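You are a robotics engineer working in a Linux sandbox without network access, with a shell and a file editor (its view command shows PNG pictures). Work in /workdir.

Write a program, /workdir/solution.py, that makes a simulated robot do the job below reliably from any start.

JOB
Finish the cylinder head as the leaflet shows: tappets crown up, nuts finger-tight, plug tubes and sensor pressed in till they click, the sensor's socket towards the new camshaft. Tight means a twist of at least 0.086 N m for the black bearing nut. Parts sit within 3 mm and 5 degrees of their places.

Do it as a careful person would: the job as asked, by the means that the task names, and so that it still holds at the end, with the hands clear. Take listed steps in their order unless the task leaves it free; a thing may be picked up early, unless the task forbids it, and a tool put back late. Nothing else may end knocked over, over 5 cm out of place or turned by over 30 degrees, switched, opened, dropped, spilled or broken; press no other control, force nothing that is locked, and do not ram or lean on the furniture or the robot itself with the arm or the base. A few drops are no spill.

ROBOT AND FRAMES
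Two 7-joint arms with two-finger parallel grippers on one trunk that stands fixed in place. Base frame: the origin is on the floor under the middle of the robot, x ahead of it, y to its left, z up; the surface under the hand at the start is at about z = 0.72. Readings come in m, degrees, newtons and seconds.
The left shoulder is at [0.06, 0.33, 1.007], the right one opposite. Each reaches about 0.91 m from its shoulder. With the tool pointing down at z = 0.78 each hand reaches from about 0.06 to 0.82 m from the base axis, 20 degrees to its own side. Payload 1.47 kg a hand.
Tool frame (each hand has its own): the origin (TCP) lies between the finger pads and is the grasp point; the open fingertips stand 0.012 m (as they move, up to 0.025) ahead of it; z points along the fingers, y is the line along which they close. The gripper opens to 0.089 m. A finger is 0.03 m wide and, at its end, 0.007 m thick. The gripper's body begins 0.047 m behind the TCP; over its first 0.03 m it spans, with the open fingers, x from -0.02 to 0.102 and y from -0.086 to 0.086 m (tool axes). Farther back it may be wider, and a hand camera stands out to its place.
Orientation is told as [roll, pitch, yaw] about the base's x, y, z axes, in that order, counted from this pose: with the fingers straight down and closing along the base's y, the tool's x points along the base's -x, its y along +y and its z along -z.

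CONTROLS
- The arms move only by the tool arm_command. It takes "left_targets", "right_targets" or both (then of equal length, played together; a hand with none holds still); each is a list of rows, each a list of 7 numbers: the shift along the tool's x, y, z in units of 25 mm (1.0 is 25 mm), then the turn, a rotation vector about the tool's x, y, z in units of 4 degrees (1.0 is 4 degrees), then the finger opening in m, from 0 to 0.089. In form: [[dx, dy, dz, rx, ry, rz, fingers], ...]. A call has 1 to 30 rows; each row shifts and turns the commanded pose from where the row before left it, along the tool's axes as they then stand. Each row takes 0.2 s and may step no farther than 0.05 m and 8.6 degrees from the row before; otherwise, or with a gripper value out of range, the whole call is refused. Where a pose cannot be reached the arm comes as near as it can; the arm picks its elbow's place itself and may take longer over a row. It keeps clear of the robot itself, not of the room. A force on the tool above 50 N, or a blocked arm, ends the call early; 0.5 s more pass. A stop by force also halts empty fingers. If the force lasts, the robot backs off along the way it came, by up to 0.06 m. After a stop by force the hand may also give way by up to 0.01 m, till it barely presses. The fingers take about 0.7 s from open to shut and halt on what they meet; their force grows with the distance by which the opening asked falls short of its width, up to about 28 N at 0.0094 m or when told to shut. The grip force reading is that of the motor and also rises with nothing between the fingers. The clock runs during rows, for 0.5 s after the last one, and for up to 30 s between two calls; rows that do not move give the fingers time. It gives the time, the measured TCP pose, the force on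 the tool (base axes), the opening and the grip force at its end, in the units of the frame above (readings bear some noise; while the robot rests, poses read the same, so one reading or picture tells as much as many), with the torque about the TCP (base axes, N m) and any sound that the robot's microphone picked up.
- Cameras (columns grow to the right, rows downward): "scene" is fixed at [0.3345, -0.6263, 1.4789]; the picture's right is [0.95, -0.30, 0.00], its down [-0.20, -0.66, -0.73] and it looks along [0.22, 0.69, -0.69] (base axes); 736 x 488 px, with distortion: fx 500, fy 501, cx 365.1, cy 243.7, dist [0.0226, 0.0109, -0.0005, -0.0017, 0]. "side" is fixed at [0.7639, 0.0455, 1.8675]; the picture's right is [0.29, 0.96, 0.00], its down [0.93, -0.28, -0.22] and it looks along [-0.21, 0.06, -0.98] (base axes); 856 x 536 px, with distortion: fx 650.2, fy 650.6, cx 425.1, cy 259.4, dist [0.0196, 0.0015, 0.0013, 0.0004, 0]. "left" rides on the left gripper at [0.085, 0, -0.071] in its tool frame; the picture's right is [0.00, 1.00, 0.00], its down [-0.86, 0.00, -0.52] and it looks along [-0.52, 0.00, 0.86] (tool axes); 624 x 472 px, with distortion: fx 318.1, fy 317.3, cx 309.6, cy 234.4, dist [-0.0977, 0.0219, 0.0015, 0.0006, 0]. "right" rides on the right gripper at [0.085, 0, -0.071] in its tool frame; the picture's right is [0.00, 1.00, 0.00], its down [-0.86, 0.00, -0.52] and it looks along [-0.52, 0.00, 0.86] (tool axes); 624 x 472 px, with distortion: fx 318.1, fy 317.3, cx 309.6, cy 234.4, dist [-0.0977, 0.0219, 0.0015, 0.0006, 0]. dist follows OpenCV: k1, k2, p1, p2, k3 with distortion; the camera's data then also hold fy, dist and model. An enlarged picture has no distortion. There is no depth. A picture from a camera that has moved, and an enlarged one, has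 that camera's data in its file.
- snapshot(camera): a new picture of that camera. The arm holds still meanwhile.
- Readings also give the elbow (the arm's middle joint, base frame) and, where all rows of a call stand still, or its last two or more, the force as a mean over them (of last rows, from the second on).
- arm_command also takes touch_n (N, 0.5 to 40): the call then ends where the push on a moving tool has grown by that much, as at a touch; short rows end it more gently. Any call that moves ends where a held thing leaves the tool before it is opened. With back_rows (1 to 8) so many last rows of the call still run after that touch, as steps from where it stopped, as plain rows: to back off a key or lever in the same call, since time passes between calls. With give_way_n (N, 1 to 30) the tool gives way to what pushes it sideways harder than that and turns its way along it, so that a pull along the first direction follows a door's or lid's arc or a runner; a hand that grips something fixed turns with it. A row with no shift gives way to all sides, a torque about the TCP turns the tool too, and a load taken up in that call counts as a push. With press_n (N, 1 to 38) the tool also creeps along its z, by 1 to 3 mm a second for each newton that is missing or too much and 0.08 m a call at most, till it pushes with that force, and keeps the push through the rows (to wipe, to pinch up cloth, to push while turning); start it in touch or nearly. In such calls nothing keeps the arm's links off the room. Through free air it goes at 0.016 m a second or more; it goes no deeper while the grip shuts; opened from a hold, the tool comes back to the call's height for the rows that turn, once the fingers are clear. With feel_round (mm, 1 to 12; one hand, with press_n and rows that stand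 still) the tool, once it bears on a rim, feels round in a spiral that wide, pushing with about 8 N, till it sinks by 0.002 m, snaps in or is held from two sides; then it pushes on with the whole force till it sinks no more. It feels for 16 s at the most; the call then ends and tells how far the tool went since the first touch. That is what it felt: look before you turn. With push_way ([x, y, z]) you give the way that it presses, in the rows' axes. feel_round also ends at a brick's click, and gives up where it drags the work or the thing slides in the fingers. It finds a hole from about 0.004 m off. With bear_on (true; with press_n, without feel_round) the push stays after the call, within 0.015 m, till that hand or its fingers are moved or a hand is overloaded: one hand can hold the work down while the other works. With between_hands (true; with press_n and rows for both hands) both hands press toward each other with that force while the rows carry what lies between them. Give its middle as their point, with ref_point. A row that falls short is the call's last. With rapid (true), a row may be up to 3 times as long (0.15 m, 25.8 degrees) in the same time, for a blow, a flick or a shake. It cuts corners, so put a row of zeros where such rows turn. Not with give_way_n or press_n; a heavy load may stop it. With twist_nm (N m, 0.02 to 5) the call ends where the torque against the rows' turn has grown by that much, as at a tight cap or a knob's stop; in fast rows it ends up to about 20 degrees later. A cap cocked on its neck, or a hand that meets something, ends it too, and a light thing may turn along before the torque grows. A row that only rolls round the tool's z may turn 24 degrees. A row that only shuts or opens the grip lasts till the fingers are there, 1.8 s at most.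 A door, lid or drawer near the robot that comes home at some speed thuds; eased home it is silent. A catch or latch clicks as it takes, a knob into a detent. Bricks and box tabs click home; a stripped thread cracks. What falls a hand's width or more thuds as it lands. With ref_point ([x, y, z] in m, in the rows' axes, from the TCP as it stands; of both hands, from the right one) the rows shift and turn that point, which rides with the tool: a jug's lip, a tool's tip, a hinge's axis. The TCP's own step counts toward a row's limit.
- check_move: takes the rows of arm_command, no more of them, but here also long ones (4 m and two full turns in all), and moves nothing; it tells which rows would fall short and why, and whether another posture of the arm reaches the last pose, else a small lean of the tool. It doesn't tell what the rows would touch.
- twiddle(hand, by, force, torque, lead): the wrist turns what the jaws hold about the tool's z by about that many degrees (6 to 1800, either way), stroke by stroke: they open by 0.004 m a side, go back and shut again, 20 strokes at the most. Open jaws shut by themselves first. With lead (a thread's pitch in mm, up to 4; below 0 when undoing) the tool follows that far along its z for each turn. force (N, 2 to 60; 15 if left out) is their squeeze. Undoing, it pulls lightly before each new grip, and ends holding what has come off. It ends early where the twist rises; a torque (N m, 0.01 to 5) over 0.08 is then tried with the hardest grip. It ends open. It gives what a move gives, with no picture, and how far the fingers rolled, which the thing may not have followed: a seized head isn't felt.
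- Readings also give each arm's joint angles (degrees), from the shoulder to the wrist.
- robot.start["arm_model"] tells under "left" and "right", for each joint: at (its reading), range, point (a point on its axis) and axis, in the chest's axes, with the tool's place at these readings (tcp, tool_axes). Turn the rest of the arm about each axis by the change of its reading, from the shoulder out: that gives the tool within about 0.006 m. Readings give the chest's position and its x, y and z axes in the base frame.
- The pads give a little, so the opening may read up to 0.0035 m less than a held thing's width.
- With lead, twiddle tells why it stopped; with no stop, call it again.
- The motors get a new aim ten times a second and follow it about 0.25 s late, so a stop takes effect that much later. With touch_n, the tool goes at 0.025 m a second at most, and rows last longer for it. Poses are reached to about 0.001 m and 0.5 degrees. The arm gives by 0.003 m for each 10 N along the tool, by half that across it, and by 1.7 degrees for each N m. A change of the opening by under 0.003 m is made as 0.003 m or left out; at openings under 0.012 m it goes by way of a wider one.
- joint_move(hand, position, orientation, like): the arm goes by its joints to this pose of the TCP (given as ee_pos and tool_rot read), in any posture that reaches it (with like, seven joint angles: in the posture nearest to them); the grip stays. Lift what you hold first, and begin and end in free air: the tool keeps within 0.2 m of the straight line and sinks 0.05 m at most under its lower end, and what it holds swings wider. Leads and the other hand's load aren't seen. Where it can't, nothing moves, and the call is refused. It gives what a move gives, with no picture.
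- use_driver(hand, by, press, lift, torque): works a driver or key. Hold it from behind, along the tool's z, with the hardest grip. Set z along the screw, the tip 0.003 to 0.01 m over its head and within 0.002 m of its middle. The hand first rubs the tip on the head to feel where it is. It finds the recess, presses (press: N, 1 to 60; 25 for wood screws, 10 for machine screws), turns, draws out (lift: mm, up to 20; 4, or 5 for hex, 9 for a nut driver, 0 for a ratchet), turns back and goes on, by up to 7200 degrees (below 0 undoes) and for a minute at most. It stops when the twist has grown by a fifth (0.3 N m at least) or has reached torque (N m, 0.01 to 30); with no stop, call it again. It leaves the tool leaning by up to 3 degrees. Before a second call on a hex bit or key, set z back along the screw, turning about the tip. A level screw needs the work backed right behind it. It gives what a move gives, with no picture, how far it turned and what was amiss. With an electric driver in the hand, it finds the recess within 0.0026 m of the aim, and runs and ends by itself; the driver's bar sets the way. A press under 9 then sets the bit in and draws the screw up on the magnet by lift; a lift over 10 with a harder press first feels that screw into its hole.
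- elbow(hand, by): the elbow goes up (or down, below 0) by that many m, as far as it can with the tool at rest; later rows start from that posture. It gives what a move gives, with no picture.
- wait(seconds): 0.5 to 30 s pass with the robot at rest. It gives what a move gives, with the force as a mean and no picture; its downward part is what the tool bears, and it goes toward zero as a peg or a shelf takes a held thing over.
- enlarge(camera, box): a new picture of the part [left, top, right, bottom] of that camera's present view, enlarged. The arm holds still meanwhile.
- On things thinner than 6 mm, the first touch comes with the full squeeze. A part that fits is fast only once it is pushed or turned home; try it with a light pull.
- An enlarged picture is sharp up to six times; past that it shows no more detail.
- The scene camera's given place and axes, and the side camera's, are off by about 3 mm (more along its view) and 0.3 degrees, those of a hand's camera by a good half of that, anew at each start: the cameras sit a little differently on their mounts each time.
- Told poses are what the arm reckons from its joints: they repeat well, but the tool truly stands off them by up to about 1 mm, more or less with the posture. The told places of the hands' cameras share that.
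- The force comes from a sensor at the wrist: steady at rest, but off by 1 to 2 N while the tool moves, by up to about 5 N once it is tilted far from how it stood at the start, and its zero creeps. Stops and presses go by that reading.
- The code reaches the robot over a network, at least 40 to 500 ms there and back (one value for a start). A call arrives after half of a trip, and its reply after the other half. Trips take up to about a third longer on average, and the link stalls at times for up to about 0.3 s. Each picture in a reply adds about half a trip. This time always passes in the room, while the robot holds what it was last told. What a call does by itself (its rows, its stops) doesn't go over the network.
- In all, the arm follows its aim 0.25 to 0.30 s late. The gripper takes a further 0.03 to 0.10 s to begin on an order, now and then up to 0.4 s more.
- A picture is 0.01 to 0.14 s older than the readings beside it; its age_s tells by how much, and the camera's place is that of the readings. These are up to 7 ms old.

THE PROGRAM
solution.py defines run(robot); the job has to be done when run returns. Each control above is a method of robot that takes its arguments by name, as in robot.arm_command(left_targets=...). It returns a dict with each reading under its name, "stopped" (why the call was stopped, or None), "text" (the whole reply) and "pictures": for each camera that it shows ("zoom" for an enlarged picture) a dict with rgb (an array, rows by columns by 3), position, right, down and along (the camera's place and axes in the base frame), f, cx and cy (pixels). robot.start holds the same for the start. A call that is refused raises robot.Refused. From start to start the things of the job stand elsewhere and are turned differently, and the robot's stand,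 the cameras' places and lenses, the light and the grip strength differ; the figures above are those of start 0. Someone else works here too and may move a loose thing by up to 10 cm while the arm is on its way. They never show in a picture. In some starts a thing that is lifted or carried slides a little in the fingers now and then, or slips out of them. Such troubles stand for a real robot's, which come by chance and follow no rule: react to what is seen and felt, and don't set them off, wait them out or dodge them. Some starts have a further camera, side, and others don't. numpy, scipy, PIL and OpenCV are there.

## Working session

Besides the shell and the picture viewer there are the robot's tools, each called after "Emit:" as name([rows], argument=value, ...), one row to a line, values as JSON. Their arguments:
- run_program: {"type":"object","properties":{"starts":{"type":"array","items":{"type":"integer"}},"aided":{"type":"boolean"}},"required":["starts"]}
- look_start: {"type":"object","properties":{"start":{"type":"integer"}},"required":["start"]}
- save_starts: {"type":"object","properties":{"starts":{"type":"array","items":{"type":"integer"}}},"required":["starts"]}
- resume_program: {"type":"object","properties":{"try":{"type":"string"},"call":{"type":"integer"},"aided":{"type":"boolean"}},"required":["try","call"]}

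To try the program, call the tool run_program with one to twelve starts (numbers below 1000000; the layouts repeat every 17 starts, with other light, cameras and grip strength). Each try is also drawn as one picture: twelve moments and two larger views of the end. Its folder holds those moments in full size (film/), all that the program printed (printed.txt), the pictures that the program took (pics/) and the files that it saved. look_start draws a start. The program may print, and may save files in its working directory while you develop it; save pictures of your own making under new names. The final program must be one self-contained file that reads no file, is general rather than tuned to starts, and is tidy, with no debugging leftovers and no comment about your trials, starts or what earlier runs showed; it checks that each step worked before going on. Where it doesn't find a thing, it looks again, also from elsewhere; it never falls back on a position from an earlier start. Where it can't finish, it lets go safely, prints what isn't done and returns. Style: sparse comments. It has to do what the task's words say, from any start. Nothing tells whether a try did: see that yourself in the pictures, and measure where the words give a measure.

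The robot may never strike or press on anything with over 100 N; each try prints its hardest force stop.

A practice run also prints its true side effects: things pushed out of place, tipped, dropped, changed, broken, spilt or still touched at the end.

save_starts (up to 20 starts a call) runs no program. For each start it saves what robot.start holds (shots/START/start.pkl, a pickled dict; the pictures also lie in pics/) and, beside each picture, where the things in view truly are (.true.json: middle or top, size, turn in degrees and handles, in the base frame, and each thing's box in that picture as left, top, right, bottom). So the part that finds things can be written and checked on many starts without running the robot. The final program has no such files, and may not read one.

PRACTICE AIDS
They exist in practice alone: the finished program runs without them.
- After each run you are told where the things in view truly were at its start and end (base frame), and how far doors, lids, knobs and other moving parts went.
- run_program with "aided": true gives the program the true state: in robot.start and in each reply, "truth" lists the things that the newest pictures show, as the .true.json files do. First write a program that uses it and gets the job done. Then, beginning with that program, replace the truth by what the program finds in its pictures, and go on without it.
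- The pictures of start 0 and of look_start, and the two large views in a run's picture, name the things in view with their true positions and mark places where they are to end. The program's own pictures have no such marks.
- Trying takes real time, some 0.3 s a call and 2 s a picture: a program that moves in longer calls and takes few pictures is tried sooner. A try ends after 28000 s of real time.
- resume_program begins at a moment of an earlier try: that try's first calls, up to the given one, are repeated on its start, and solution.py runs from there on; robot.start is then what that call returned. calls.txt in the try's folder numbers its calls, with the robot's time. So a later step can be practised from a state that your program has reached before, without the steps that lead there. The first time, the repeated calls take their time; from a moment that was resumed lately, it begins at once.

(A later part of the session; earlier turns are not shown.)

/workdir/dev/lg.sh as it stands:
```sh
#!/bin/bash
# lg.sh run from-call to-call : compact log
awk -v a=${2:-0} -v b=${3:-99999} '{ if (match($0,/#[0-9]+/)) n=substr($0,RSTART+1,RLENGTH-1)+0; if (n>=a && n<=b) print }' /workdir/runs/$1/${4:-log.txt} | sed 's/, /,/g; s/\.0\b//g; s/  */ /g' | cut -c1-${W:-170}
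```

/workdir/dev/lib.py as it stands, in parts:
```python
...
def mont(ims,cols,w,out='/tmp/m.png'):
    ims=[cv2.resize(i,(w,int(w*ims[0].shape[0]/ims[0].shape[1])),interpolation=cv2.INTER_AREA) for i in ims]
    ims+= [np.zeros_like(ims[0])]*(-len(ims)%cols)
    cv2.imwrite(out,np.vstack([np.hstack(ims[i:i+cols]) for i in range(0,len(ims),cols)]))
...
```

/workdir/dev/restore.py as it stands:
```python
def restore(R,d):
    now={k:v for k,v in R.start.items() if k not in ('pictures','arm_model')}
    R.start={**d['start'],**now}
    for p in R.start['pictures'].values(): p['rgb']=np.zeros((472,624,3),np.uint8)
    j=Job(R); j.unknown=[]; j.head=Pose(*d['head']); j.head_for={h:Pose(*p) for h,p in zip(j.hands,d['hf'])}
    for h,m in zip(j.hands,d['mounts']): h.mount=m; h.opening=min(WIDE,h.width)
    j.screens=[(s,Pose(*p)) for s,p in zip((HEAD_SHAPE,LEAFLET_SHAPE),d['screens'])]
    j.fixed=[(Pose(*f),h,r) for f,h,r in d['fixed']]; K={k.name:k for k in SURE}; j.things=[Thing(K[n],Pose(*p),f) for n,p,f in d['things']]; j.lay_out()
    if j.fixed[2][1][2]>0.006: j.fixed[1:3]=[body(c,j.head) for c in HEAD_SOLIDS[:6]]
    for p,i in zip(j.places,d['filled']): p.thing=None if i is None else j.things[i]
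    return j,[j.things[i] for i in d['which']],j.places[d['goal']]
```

Emit:
run_program(starts=[69,70,58,59])

```text
start 69: the program ran to its end; ended at 2896 s after 932 calls; force stops 0; side effects: none; picture: runs/031_start69/film.png
truly, at the start (base frame, m): bucket tappet middle [0.472, 0.303, 0.732], turned 179.0 degrees; bucket tappet middle [0.87, 0.173, 0.732], turned -38.0 degrees; bucket tappet middle [0.519, 0.382, 0.732], turned -73.0 degrees; bucket tappet middle [0.553, 0.325, 0.732], turned 58.0 degrees; bucket tappet middle [0.458, 0.393, 0.732], turned 1.0 degrees; bucket tappet middle [0.789, 0.137, 0.732], turned 25.0 degrees; inlet camshaft middle [0.477, 0.111, 0.75], turned -90.0 degrees; bearing cap middle [0.763, -0.237, 0.73], turned 36.0 degrees; bearing cap middle [0.594, -0.405, 0.73], turned -124.0 degrees; bearing cap middle [0.75, -0.104, 0.73], turned 84.0 degrees; black bearing nut middle [0.543, -0.133, 0.725], turned -119.0 degrees; black bearing nut middle [0.471, -0.266, 0.725], turned -106.0 degrees; plug tube middle [0.807, 0.302, 0.733], turned -103.0 degrees; black bearing nut middle [0.509, -0.273, 0.725], turned 47.0 degrees; black bearing nut middle [0.639, -0.315, 0.725], turned 21.0 degrees; plug tube middle [0.659, 0.414, 0.733], turned -70.0 degrees
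truly, at the end (base frame, m): bucket tappet middle [0.598, -0.007, 0.788], turned -124.0 degrees; bucket tappet middle [0.598, 0.157, 0.788], turned 129.0 degrees; bucket tappet middle [0.598, 0.075, 0.788], turned -9.0 degrees; bucket tappet middle [0.598, 0.039, 0.788], turned -123.0 degrees; bucket tappet middle [0.598, 0.12, 0.788], turned -110.0 degrees; bucket tappet middle [0.598, 0.203, 0.788], turned -79.0 degrees; inlet camshaft middle [0.598, 0.111, 0.815], turned -90.0 degrees; bearing cap middle [0.598, 0.016, 0.826], turned 90.0 degrees; bearing cap middle [0.598, 0.098, 0.826], turned -90.0 degrees; bearing cap middle [0.598, 0.181, 0.826], turned 90.0 degrees; black bearing nut middle [0.619, 0.016, 0.841], turned 74.0 degrees; black bearing nut middle [0.619, 0.098, 0.841], turned 16.0 degrees; plug tube middle [0.665, 0.016, 0.808], turned -164.0 degrees; black bearing nut middle [0.577, 0.18, 0.841], turned 75.0 degrees; black bearing nut middle [0.619, 0.18, 0.841], turned 74.0 degrees; plug tube middle [0.665, 0.098, 0.808], turned 15.0 degrees

start 70: the program ran to its end; ended at 3480 s after 1004 calls; force stops 1, the hardest at 58 N; side effects: none; picture: runs/031_start70/film.png
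truly, at the start (base frame, m): bucket tappet middle [0.596, 0.249, 0.732], turned -104.0 degrees; bucket tappet middle [0.461, 0.203, 0.732], turned -53.0 degrees; bucket tappet middle [0.563, 0.195, 0.732], turned 166.0 degrees; bucket tappet middle [0.619, 0.341, 0.732], turned -136.0 degrees; bucket tappet middle [0.804, 0.302, 0.732], turned -17.0 degrees; bucket tappet middle [0.477, 0.118, 0.732], turned 0.0 degrees; inlet camshaft middle [0.809, -0.03, 0.74], turned 88.0 degrees; bearing cap middle [0.636, -0.293, 0.73], turned -154.0 degrees; bearing cap middle [0.526, -0.338, 0.73], turned 101.0 degrees; bearing cap middle [0.719, -0.449, 0.73], turned -142.0 degrees; black bearing nut middle [0.567, -0.389, 0.725], turned -13.0 degrees; black bearing nut middle [0.478, -0.204, 0.725], turned -14.0 degrees; plug tube middle [0.433, 0.093, 0.733], turned 133.0 degrees; black bearing nut middle [0.493, -0.436, 0.725], turned -80.0 degrees; black bearing nut middle [0.75, -0.386, 0.725], turned 150.0 degrees; plug tube middle [0.773, 0.174, 0.733], turned 54.0 degrees
truly, at the end (base frame, m): bucket tappet middle [0.598, -0.03, 0.788], turned 133.0 degrees; bucket tappet middle [0.598, -0.111, 0.788], turned 81.0 degrees; bucket tappet middle [0.598, -0.075, 0.788], turned -172.0 degrees; bucket tappet middle [0.598, 0.006, 0.788], turned -137.0 degrees; bucket tappet middle [0.598, 0.053, 0.788], turned -75.0 degrees; bucket tappet middle [0.598, -0.157, 0.788], turned 43.0 degrees; inlet camshaft middle [0.598, -0.04, 0.815], turned -90.0 degrees; bearing cap middle [0.598, -0.134, 0.826], turned -90.0 degrees; bearing cap middle [0.598, -0.052, 0.826], turned -90.0 degrees; bearing cap middle [0.598, 0.03, 0.826], turned -90.0 degrees; black bearing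 nut middle [0.577, -0.052, 0.841], turned 74.0 degrees; black bearing nut middle [0.577, -0.134, 0.841], turned 75.0 degrees; plug tube middle [0.665, -0.052, 0.808], turned -167.0 degrees; black bearing nut middle [0.577, 0.03, 0.841], turned 73.0 degrees; black bearing nut middle [0.619, -0.052, 0.841], turned -107.0 degrees; plug tube middle [0.665, 0.03, 0.808], turned 165.0 degrees
Trying again: the camshaft has slid too far in the fingers.
Trying again: the camshaft has slid too far in the fingers.
Trying again: the right arm was stopped on its way (stopped (right hand): the force on the tool passed its limit at 58 N (the readings are from after the stop); the commanded pose is now the measured one).

start 58: the program ran to its end; ended at 2518 s after 837 calls; force stops 0; side effects: none; picture: runs/031_start58/film.png
truly, at the start (base frame, m): bucket tappet middle [0.695, 0.264, 0.732], turned -108.0 degrees; bucket tappet middle [0.482, 0.432, 0.732], turned 1.0 degrees; bucket tappet middle [0.501, 0.532, 0.732], turned 16.0 degrees; bucket tappet middle [0.375, 0.517, 0.732], turned -23.0 degrees; bucket tappet middle [0.676, 0.115, 0.732], turned 60.0 degrees; bucket tappet middle [0.67, 0.371, 0.732], turned 25.0 degrees; inlet camshaft middle [0.327, 0.111, 0.75], turned -90.0 degrees; bearing cap middle [0.438, -0.22, 0.73], turned -153.0 degrees; bearing cap middle [0.551, -0.345, 0.73], turned -14.0 degrees; bearing cap middle [0.659, -0.138, 0.73], turned 6.0 degrees; black bearing nut middle [0.608, -0.104, 0.725], turned 178.0 degrees; black bearing nut middle [0.268, 0.16, 0.725], turned 55.0 degrees; plug tube middle [0.316, 0.422, 0.733], turned 166.0 degrees; black bearing nut middle [0.399, -0.099, 0.725], turned 130.0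 degrees; black bearing nut middle [0.348, -0.129, 0.725], turned 148.0 degrees; plug tube middle [0.703, 0.441, 0.733], turned 136.0 degrees
truly, at the end (base frame, m): bucket tappet middle [0.448, 0.039, 0.788], turned -48.0 degrees; bucket tappet middle [0.448, 0.075, 0.788], turned 62.0 degrees; bucket tappet middle [0.449, 0.203, 0.788], turned -1.0 degrees; bucket tappet middle [0.448, 0.157, 0.788], turned -137.0 degrees; bucket tappet middle [0.448, -0.007, 0.788], turned -105.0 degrees; bucket tappet middle [0.448, 0.121, 0.788], turned 18.0 degrees; inlet camshaft middle [0.448, 0.112, 0.815], turned -90.0 degrees; bearing cap middle [0.448, 0.016, 0.826], turned -90.0 degrees; bearing cap middle [0.448, 0.18, 0.826], turned 90.0 degrees; bearing cap middle [0.448, 0.099, 0.826], turned 90.0 degrees; black bearing nut middle [0.469, 0.016, 0.841], turned -44.0 degrees; black bearing nut middle [0.427, 0.098, 0.841], turned 133.0 degrees; plug tube middle [0.515, 0.098, 0.808], turned 14.0 degrees; black bearing nut middle [0.427, 0.016, 0.841], turned -44.0 degrees; black bearing nut middle [0.427, 0.18, 0.841], turned -105.0 degrees; plug tube middle [0.515, 0.18, 0.808], turned 119.0 degrees
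Looking from elsewhere: the left arm was stopped on its way (None).

start 59: the program ran to its end; ended at 3037 s after 958 calls; force stops 0; side effects: none; picture: runs/031_start59/film.png
truly, at the start (base frame, m): bucket tappet middle [0.732, 0.276, 0.732], turned -4.0 degrees; bucket tappet middle [0.392, 0.25, 0.732], turned 52.0 degrees; bucket tappet middle [0.602, 0.259, 0.732], turned 70.0 degrees; bucket tappet middle [0.539, 0.306, 0.732], turned 180.0 degrees; bucket tappet middle [0.808, 0.214, 0.732], turned 105.0 degrees; bucket tappet middle [0.488, 0.25, 0.732], turned 81.0 degrees; inlet camshaft middle [0.427, 0.011, 0.75], turned -90.0 degrees; bearing cap middle [0.597, -0.381, 0.73], turned 71.0 degrees; bearing cap middle [0.449, -0.394, 0.73], turned -176.0 degrees; bearing cap middle [0.495, -0.361, 0.73], turned -172.0 degrees; black bearing nut middle [0.742, -0.129, 0.725], turned -95.0 degrees; black bearing nut middle [0.637, -0.213, 0.725], turned -121.0 degrees; plug tube middle [0.522, 0.189, 0.733], turned 88.0 degrees; black bearing nut middle [0.454, -0.224, 0.725], turned -127.0 degrees; black bearing nut middle [0.599, -0.205, 0.725], turned -106.0 degrees; plug tube middle [0.626, 0.328, 0.733], turned -177.0 degrees
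truly, at the end (base frame, m): bucket tappet middle [0.548, 0.057, 0.788], turned 6.0 degrees; bucket tappet middle [0.548, -0.107, 0.788], turned 175.0 degrees; bucket tappet middle [0.548, -0.025, 0.788], turned -95.0 degrees; bucket tappet middle [0.548, 0.021, 0.788], turned -168.0 degrees; bucket tappet middle [0.548, 0.103, 0.788], turned 10.0 degrees; bucket tappet middle [0.548, -0.061, 0.788], turned 140.0 degrees; inlet camshaft middle [0.548, 0.011, 0.815], turned -90.0 degrees; bearing cap middle [0.548, -0.002, 0.826], turned 90.0 degrees; bearing cap middle [0.548, 0.08, 0.826], turned -90.0 degrees; bearing cap middle [0.548, -0.084, 0.826], turned -90.0 degrees; black bearing nut middle [0.569, 0.08, 0.841], turned 14.0 degrees; black bearing nut middle [0.569, -0.084, 0.841], turned 74.0 degrees; plug tube middle [0.615, -0.084, 0.808], turned -120.0 degrees; black bearing nut middle [0.527, -0.002, 0.841], turned 15.0 degrees; black bearing nut middle [0.527, -0.084, 0.841], turned 76.0 degrees; plug tube middle [0.615, -0.002, 0.808], turned 3.0 degrees
Trying again: the fingers did not close well on the sensor.
Trying again: the fingers did not close well on the sensor.
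Trying again: the plug tube is not where it was.
```

```bash
cd /workdir; python3 dev/sum.py 031 | cut -c1-1100; for d in runs/031*; do echo $d $(grep -c "carry None" $d/log.txt) $(grep -c "carry (" $d/log.txt) $(grep -o " e-\?[0-9]* " $d/trace.txt | tr -d 'e -' | sort -n | awk '{a[NR]=$1}END{print a[int(NR*.5)],a[int(NR*.9)],a[int(NR*.99)],a[NR]}'); done
```

```text
031_start58  {REFUSED joint_move it found no way there; nothing moved} {#66 Looking from elsewhere: the left arm was stopped on its way (None).}<aft z1.0> 0l 1l 2l 3l 4l 5l 6lv 6lv 6rf 7r 8r 9r 10r 11l 12r 13r 14l 15l 16l 17lv 17l 18lv 18l 19lv 19l {END 836 T1916}
031_start59 <aft z1.0> 0r 1l 2l 3l 4l 5l 6rv {#224 the fingers did not close well on the sensor.}<sor z0.01> 6rv {#246 the fingers did not close well on the sensor.}<sor z0.01> 6lv<sor z0.0> 6lv 6rv 6rf 7r 8r 9r 10rf 11r 12r 13r 14r 15l 16r 17lv 17rv {#748 the plug tube is not where it was.}<ube z0.02> 17rv 17l 18lv 18l 19lv 19l {END 958 T2276}
031_start69 <aft z1.0> 0l 1l 2l 3l 4lv 4lf 5lv<pet z1.0> 5l 6rv 6lv 6rf 7l 8r 9r 10r 11r 12r 13r 14l 15l 16rv 16l 17lv 17rv 17l 18lv 18l 19lv 19l {END 932 T2130}
031_start70 <aft z1.0> 0rf 1rf 2l 3l 4l 5l 6rv 6rf 7lv {#290 no plan camshaft [[808.7, -30.8, 738.6]]}<aft z0.99> 7ld<aft z1.0> 7l {REFUSED joint_move it found no way there; nothing moved} {#338 the camshaft has slid too far in the fingers.}<aft z1.0> 7l {#375 the camshaft has slid too far in the fingers.}<aft z0.99> 7lv 7l 8r 9r 10rf 11r 12r(loose) 13r 14r 15r(loose)<#743 q0.79 [0.1,0.3,1.7] [0.1,0.0]> 16r 17lv 17r 18lv 18r 19rv 19l {#956 the right arm was stopped on its way (stopped (right hand): the force on the tool passe}<ube z1.0> 19lf {END 1003 T2587}
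runs/031_start58 0 25 10 24 54 55
runs/031_start59 2 25 4 23 52 53
runs/031_start69 0 29 3 28 48 50
runs/031_start70 3 28 4 25 52 53
```

```bash
cd /workdir; R=031_start70; W=170 dev/lg.sh $R 951 957 trace.txt | sed 's/ M\[[^]]*\]//'; W=170 dev/lg.sh $R 925 940 | grep -v pick; echo; W=190 dev/lg.sh $R 318 410 | grep "CAMS\|grip\|carry\|exam\|pick"; echo;  grep -B1 -A3 "screwed False" runs/$R/log.txt | cut -c1-230
```

```text
#951 arm_c r 13 {'touch_n': 5} p[480.4,233.1,761.2] r[0.1,59.6,165.1] F[-0.3,-0.3,0.2] w24.8 e-51 the force on the tool changed by as much as was asked
#952 arm_c r 1 p[480.4,233.1,761.1] r[0.2,59.5,165.1] F[-0.2,-0.1,-0.5] w36.7 e-51 
#953 arm_c r 8 {'give_way_n': 4} p[481,232.5,785.1] r[0.1,59.6,165.1] F[-0.3,0,-0.6] w36.7 e-52 
#954 arm_c r 5 p[481.2,232.4,821] r[0.1,59.5,165.1] F[-0.3,0,-0.9] w36.7 e-53 
#955 arm_c r 1 p[480.5,232,838.8] r[0.3,59.5,165.2] F[-0.4,0,-0.6] w36.7 e-53 
#956 joint r p[561.8,98.6,843.9] r[19.1,38.2,173.6] F[0.3,3.4,-1.4] w47.3 e-26 the force on the tool passed its limit at 58 N (the readings are from 
#957 arm_c r 1 p[561.4,97.6,868.2] r[19.5,39,172.6] F[-0.2,-0.2,-0.3] w36.5 e-27 
 #926 sits q=0.70 [0.2,0.3,0.3] [-0.2,0.1,-0.3]
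#926 PLUG TUBE 19 right cost 4.8 from [499.2,228,734.1] grasp [18.5,0,40.1] [-0,-120,-0] via plug tube [499.5,227.7,720] z1 drop0 drag0 plan 70s T2463
 #940 carry (56,801.8,792.5,800.1)

 #325 examine camshaft True [812.3,167,741.6] moved [0.2,-0.3,0.8] z [-0.08,0.05,1] {1: 0.62,-0.5: 0.51,-1: 0.52,0.5: 0.53,0: 0.51} 3
#325 CAMSHAFT 7 left cost 18.1 from [812.3,167,741.6] grasp [0.7,27,14.3] [122,-122,-10.7] plan 1s T862
 #329 pick q=0.63 [-0.2,-0.2,-0.3] [0.1,0.6,0]
 #333 carry None
 #338 grip q=0.66 q0=0.66 max=0.66 tool: [-0.1,1.3,3] [14.1,-0.4,-0] w30
 #338 carry (49,947.3,898.8,798.2)
 #341 grip q=0.60 q0=0.60 max=0.61 tool: [-0.1,0,0.2] [-0.8,-0.2,0] w30
 #362 examine camshaft True [812.7,167.8,741.7] moved [0.2,-0.1,0.9] z [-0.08,0.05,1] {1: 0.61,-0.5: 0.5,-1: 0.51,0.5: 0.52,0: 0.51} 3
#362 CAMSHAFT 7 left cost 19.7 from [812.7,167.8,741.7] grasp [0.7,27,14.3] [122,-122,-10.7] plan 1s T972
 #366 pick q=0.63 [0.1,-0.1,-0.5] [0.1,-0,0.1]
 #370 carry None
 #375 grip q=0.66 q0=0.66 max=0.66 tool: [-0.3,1.4,2.4] [16.3,-0.6,-0] w30
 #375 carry (50,946.2,898.9,797)
 #378 grip q=0.60 q0=0.60 max=0.61 tool: [-0,-0,0.1] [-1.4,-0.2,0] w30
 #392 examine camshaft True [817.5,167.7,742] moved [-0,-0.1,1.2] z [0.14,0.04,0.99] {1: 0.62,-0.5: 0.51,-1: 0.51,0.5: 0.55,0: 0.51} 3
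#392 CAMSHAFT 7 left cost 16.8 from [817.5,167.7,742] grasp [8,27,13.8] [-110.4,-110.4,29.6] via camshaft [586.9,347.7,741.4] z1 drop0 drag0 plan 19s T1095
 #396 pick q=0.71 [0.9,0,-0.6] [0.1,2.3,-0.1]
 #405 carry (27,797.3,797,797.3)
 #407 grip q=0.55 q0=0.55 max=0.56 tool: [-0,-0.1,0.1] [2.1,-0.2,-0] w29.5

     #595 twidd r  {'by': 1080, 'force': 15, 'torque': 0.125, 'lead': 1.25} p[619.6, -135.0, 871.3] r[-0.9, -0.3, 98.6] F[-0.2, -0.1, -0.3] M[0.0, -0.01, -0.01] w0.0 e-12  261.0 the grip shut on nothing
  #595 screwed False 7.1 tips 11.5
  #599 sits q=0.73 [0.7, -0.3, 0.8] [-0.2, 0.1, -21.0]
  #614 screwed True 1.7 tips 4.6
  #618 sits q=0.80 [1.3, -0.0, 0.9] [-0.6, -0.8, -15.6]
--
  #718 thread True -0.5 [3.6, -0.9, -7.0]
  #739 screwed False 7.1 tips 8.2
  #743 sits q=0.79 [0.1, 0.3, 1.7] [0.1, 0.0, 7.6]
  #749 screwed True 2.9 tips 5.8
  #753 sits q=0.68 [0.3, -0.4, 0.6] [0.3, 0.1, 43.0]
```

```bash
cd /workdir; R=031_start70; f() { sed "s/ M\[[^]]*\]//; s/{'by': 1080,'force': 15,'torque': 0.125,//"; }; W=200 dev/lg.sh $R 588 595 trace.txt | f; W=200 dev/lg.sh $R 724 739 trace.txt | f | cut -c1-130; W=200 dev/lg.sh $R 746 749 trace.txt | f; echo; for r in 031_start59 030_start55; do grep -B5 "did not close" runs/$r/log.txt | grep "SENSOR\|pick\|close" | cut -c1-170; done; W=200 dev/lg.sh 031_start59 219 224 trace.txt | f;  W=200 dev/lg.sh 031_start59 242 245 trace.txt | f; W=200 dev/lg.sh 030_start55 268 270 trace.txt | f
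```

```text
#588 arm_c r 1 p[618.7,-135.1,870.4] r[-0.2,0.1,119.9] F[-0.2,0.4,-0.1] w26.5 e-2 
#589 arm_c r 1 p[619.1,-134.3,870.5] r[-0.2,0.1,119.9] F[-0.1,0.1,-0.3] w26.5 e-2 
#590 twidd r 'lead': 1.25} p[619.5,-135.2,868.9] r[0,-0.8,19.3] F[-0.3,0,-0.4] w21.3 e-22 1000 
#591 twidd r 'lead': 1.25} p[618.7,-134.8,866.5] r[-1.1,-0.3,110] F[-0.3,0.2,-0.2] w20.5 e-7 1030 the twist at the wrist rose to the torque
#592 twidd r {'by': -360,'force': 25,'lead': -1.25} p[618.5,-134.6,867.6] r[1.1,0.3,-70.2] F[0,0.1,0] w21.3 e23 -360 
#593 twidd r 'lead': 1.25} p[619,-135.3,867] r[-0.7,0.3,169.5] F[-0.2,-0.2,-0.2] w21.3 e-3 334 the twist at the wrist rose to the torque ask
#594 twidd r {'by': -360,'force': 25,'lead': -1.25} p[619,-135.2,869.3] r[0.7,-0.2,-10.8] F[-0.2,-0.1,-0.4] w20.8 e30 -360 
#595 twidd r 'lead': 1.25} p[619.6,-135,871.3] r[-0.9,-0.3,98.6] F[-0.2,-0.1,-0.3] w0 e-12 261 the grip shut on nothing
#724 arm_c r 1 p[577.9,29,869.2] r[0,0,119.3] F[0,-0.2,-0.4] w26.5 e11 
#725 arm_c r 1 p[577,29.8,870.6] r[-0.1,0,119.3] F[0.1,-0.3,-0.6] w26.5 e11 
#726 arm_c r 1 p[577.1,29.7,870.4] r[0,0,119.3] F[0,-0.4,-0.6] w26.5 e11 
#727 twidd r 'lead': 1.25} p[577.8,29.1,868.2] r[0.7,-0.8,118.7] F[0.1,-0.3,-0.6] w21.3 e-3 1080 
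#728 twidd r 'lead': 1.25} p[577.8,28.7,866.3] r[0.5,-0.9,110.2] F[0,0.2,-0.7] w21.3 e-6 920 the twist at the wrist rose to the to
#729 twidd r {'by': -360,'force': 25,'lead': -1.25} p[577.6,28.9,867.4] r[-0.4,1.1,-70] F[-0.2,-0.1,-0.4] w21.3 e25 -360 
#730 twidd r 'lead': 1.25} p[577.2,28.7,866.5] r[-0.9,-1.4,169.7] F[0,-0.2,-0.7] w20.5 e4 345 the twist at the wrist rose to the t
#731 twidd r {'by': -360,'force': 25,'lead': -1.25} p[577.8,28.7,867.6] r[0.7,1.4,-10] F[0.2,-0.2,-0.5] w21.3 e36 -360 
#732 twidd r 'lead': 1.25} p[577.7,28.4,866.5] r[-1.5,-0.2,-131.8] F[0,-0.3,-0.7] w21.3 e14 353 the twist at the wrist rose to the
#733 twidd r {'by': -360,'force': 25,'lead': -1.25} p[578.1,28.5,867.1] r[-1.7,-0.1,-131.7] F[0.1,-0.2,-0.2] w21.3 e13 -360 
#734 twidd r 'lead': 1.25} p[577.9,28.3,866.2] r[0.7,-1.3,110.4] F[-0.1,-0.2,-0.4] w21.3 e-7 310 the twist at the wrist rose to th
#735 twidd r {'by': -360,'force': 25,'lead': -1.25} p[577.5,29.1,867.5] r[-0.7,1,-69.2] F[0,-0.3,-0.5] w21.3 e25 -360 
#736 twidd r 'lead': 1.25} p[577.8,28.4,866.5] r[-0.6,-1.4,169.1] F[-0.2,-0.3,-0.7] w21.3 e3 355 the twist at the wrist rose to th
#737 twidd r {'by': -360,'force': 25,'lead': -1.25} p[578.3,28.6,867.8] r[0.6,1.6,-10.8] F[-0.3,-0.1,-0.7] w21.3 e35 -360 
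#738 twidd r 'lead': 1.25} p[578.2,28.2,867.2] r[-2.1,-0.4,-131.6] F[-0.1,-0.3,-0.6] w21.3 e14 353 the twist at the wrist rose to 
#739 twidd r {'by': -360,'force': 25,'lead': -1.25} p[578.4,29.1,867.7] r[-2.1,0.4,-112.3] F[0,0,-0.8] w20.5 e19 -360 
#746 arm_c r 2 p[577.5,29.4,885.4] r[0,0.1,-120.3] F[-0.1,0,-0.5] w26.5 e1 
#747 arm_c r 7 {'touch_n': 6} p[577.6,29.4,865.6] r[0,0.1,-120.3] F[-0.2,-0.1,-0.4] w26.5 e1 
#748 twidd r 'lead': 1.1996455901619092} p[577.5,28.9,865.4] r[0.1,-0.3,109.3] F[0,-0.2,-0.5] w21.3 e-16 331 the twist at the wrist rose to t
#749 twidd r 'lead': 1.132978923495213} p[577.4,29.1,865.3] r[0.1,-0.3,104] F[-0.1,0.1,-0.4] w21.3 e-16 2 the twist at the wrist rose to the

#212 SENSOR 6 right cost 8.5 from [811.9, -9.0, 731.0] grasp [12.6, -26.1, 0.2] [11.8, -112.0, -111.8] via sensor [503.6, 295.0, 730.9] z0.0 drop0.0 drag0 plan 7s T538
  #217 pick q=0.70 [-1.5, 0.6, 0.0] [-0.0, 0.0, 1.6]
!!! #224 Trying again: the fingers did not close well on the sensor.
#234 SENSOR 6 right cost 14.5 from [813.1, -3.1, 731.7] grasp [22.9, -22.8, 0.3] [10.8, -115.8, -107.8] via sensor [403.3, 256.1, 730.9] z0.0 drop0.0 drag0 plan 6s T582
  #238 pick q=0.69 [-0.0, -0.1, 0.0] [0.0, 0.0, 0.2]
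!!! #246 Trying again: the fingers did not close well on the sensor.
#260 SENSOR 6 right cost 4.8 from [672.0, 19.3, 731.0] grasp [0.0, -20.4, 0.8] [0.0, 127.3, 127.3] via sensor [482.6, -281.6, 731.0] z0.0 drop0 drag0 plan 26s T489
  #266 pick q=0.71 [0.2, 1.2, 0.0] [-0.0, 0.0, -0.4]
!!! #271 Trying again: the fingers did not close well on the sensor.
#219 arm_c r 10 {'touch_n': 4} p[793.3,-16.6,757.1] r[-1.7,20.7,-158.9] F[-0.6,1.2,-0.7] w42.4 e2 
#220 arm_c r 1 p[792.5,-18.6,756.2] r[-2.2,21.3,-159] F[-1.1,1.5,-0.1] w42.4 e2 
#221 arm_c r 1 p[793.2,-17.4,756.3] r[-2.2,20.7,-158.7] F[-0.4,0.3,-0.8] w42.4 e2 
#222 arm_c r 1 p[793.3,-16.7,758.3] r[-1.9,20.9,-158.6] F[-0.5,0.9,1.5] w16.4 e2 
#223 arm_c r 1 p[793.7,-17.5,757] r[-1.9,20.9,-158.6] F[-0.6,0.5,-1.1] w42 e2 
#224 arm_c r 5 p[793.3,-17.3,807.1] r[-1.9,20.9,-158.6] F[-0.5,0.6,-1.3] w42 e2 
#242 arm_c r 1 p[784.2,-13.4,753.5] r[-5.7,20.3,-170.7] F[-0.7,0.3,-1.1] w42 e-1 
#243 arm_c r 1 p[784.4,-12.3,754.8] r[-5.7,20,-171] F[-0.7,0.4,-0.8] w42 e-1 
#244 arm_c r 1 p[783.9,-12.5,755.2] r[-5.7,20.1,-171] F[0,0.7,1.1] w16.8 e-1 
#245 arm_c r 1 p[783.7,-12.5,754] r[-5.7,20.1,-171] F[-0.8,0.4,-1.1] w44.4 e-1 
#268 arm_c r 10 {'touch_n': 4} p[665.3,20.6,751.2] r[-0.1,-0.1,179.4] F[0.2,0.1,0.5] w37.7 
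#269 arm_c r 1 p[665.3,20.6,751.1] r[0,-0.1,179.4] F[0,0.2,0.3] w0 
#270 arm_c r 1 p[665.3,20.6,751.1] r[0,-0.1,179.4] F[0.2,0.3,0.2] w36.9 
```

```bash
cd /workdir/dev; grep "examine sensor" ../runs/030_start55/log.txt ../runs/031_start59/log.txt | cut -d: -f2 | cut -c1-130; grep "SENSOR" ../runs/031_start59/log.txt | cut -c1-170 | tail -4; rm -f /tmp/m.png; python3 -c "
from lib import *
fs=['031_start59/o0217.jpg','031_start59/o0238.jpg',sorted(glob.glob('../runs/031_start59/e025*'))[0][8:],'030_start55/o0266.jpg','030_start55/'+sorted(glob.glob('../runs/030_start55/o027*'))[0][-9:],sorted(glob.glob('../runs/030_start55/e02[789]*'))[0][8:]]
mont([cv2.imread('../runs/'+f) for f in fs],3,400)"
```

```text
  #279 examine sensor True [726.9, 61.0, 731.8] moved [-0.5, -0.0, 0.8] z [-0.01, -1.0, 0.01] {0.0
  #234 examine sensor True [813.1, -3.1, 731.7] moved [-0.2, 0.1, 0.7] z [0.34, -0.94, 0.01] {0.0
  #255 examine sensor True [815.4, 0.9, 731.8] moved [0.1, -0.0, 0.8] z [0.12, -0.99, 0.01] {0.0
  #291 examine sensor True [512.4, 298.3, 731.0] moved [-0.3, 0.1, -0.0] z [0.14, -0.99, 0.0] {0.0
#259 SENSOR 6 left cost 20.5 from [815.4, 0.9, 731.8] grasp [7.7, -24.0, -8.2] [-10.9, -79.3, -111.8] via sensor [503.1, 297.8, 730.9] z0.0 drop0.0 drag0 plan 6s T629
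#291 SENSOR 6 left cost 1.0 from [512.4, 298.3, 731.0] grasp [-7.2, -16.7, 7.6] [-69.3, 69.3, 69.3] via sensor [511.2, 305.1, 731.0] z0.0 drop0 drag0 plan 16s T692
#313 SENSOR 6 right cost 14.5 from [510.8, 297.6, 731.2] grasp [-7.2, -19.3, 25.0] [-110.4, 110.4, 29.6] via sensor [667.7, -271.7, 740.0] z1.0 drop0.0 drag0 plan 21s T74
#340 SENSOR 6 right cost 4.4 from [662.9, -276.7, 741.7] grasp [4.0, 0.0, 31.3] [180.0, 0.0, 0.0]  plan 1s T776
```

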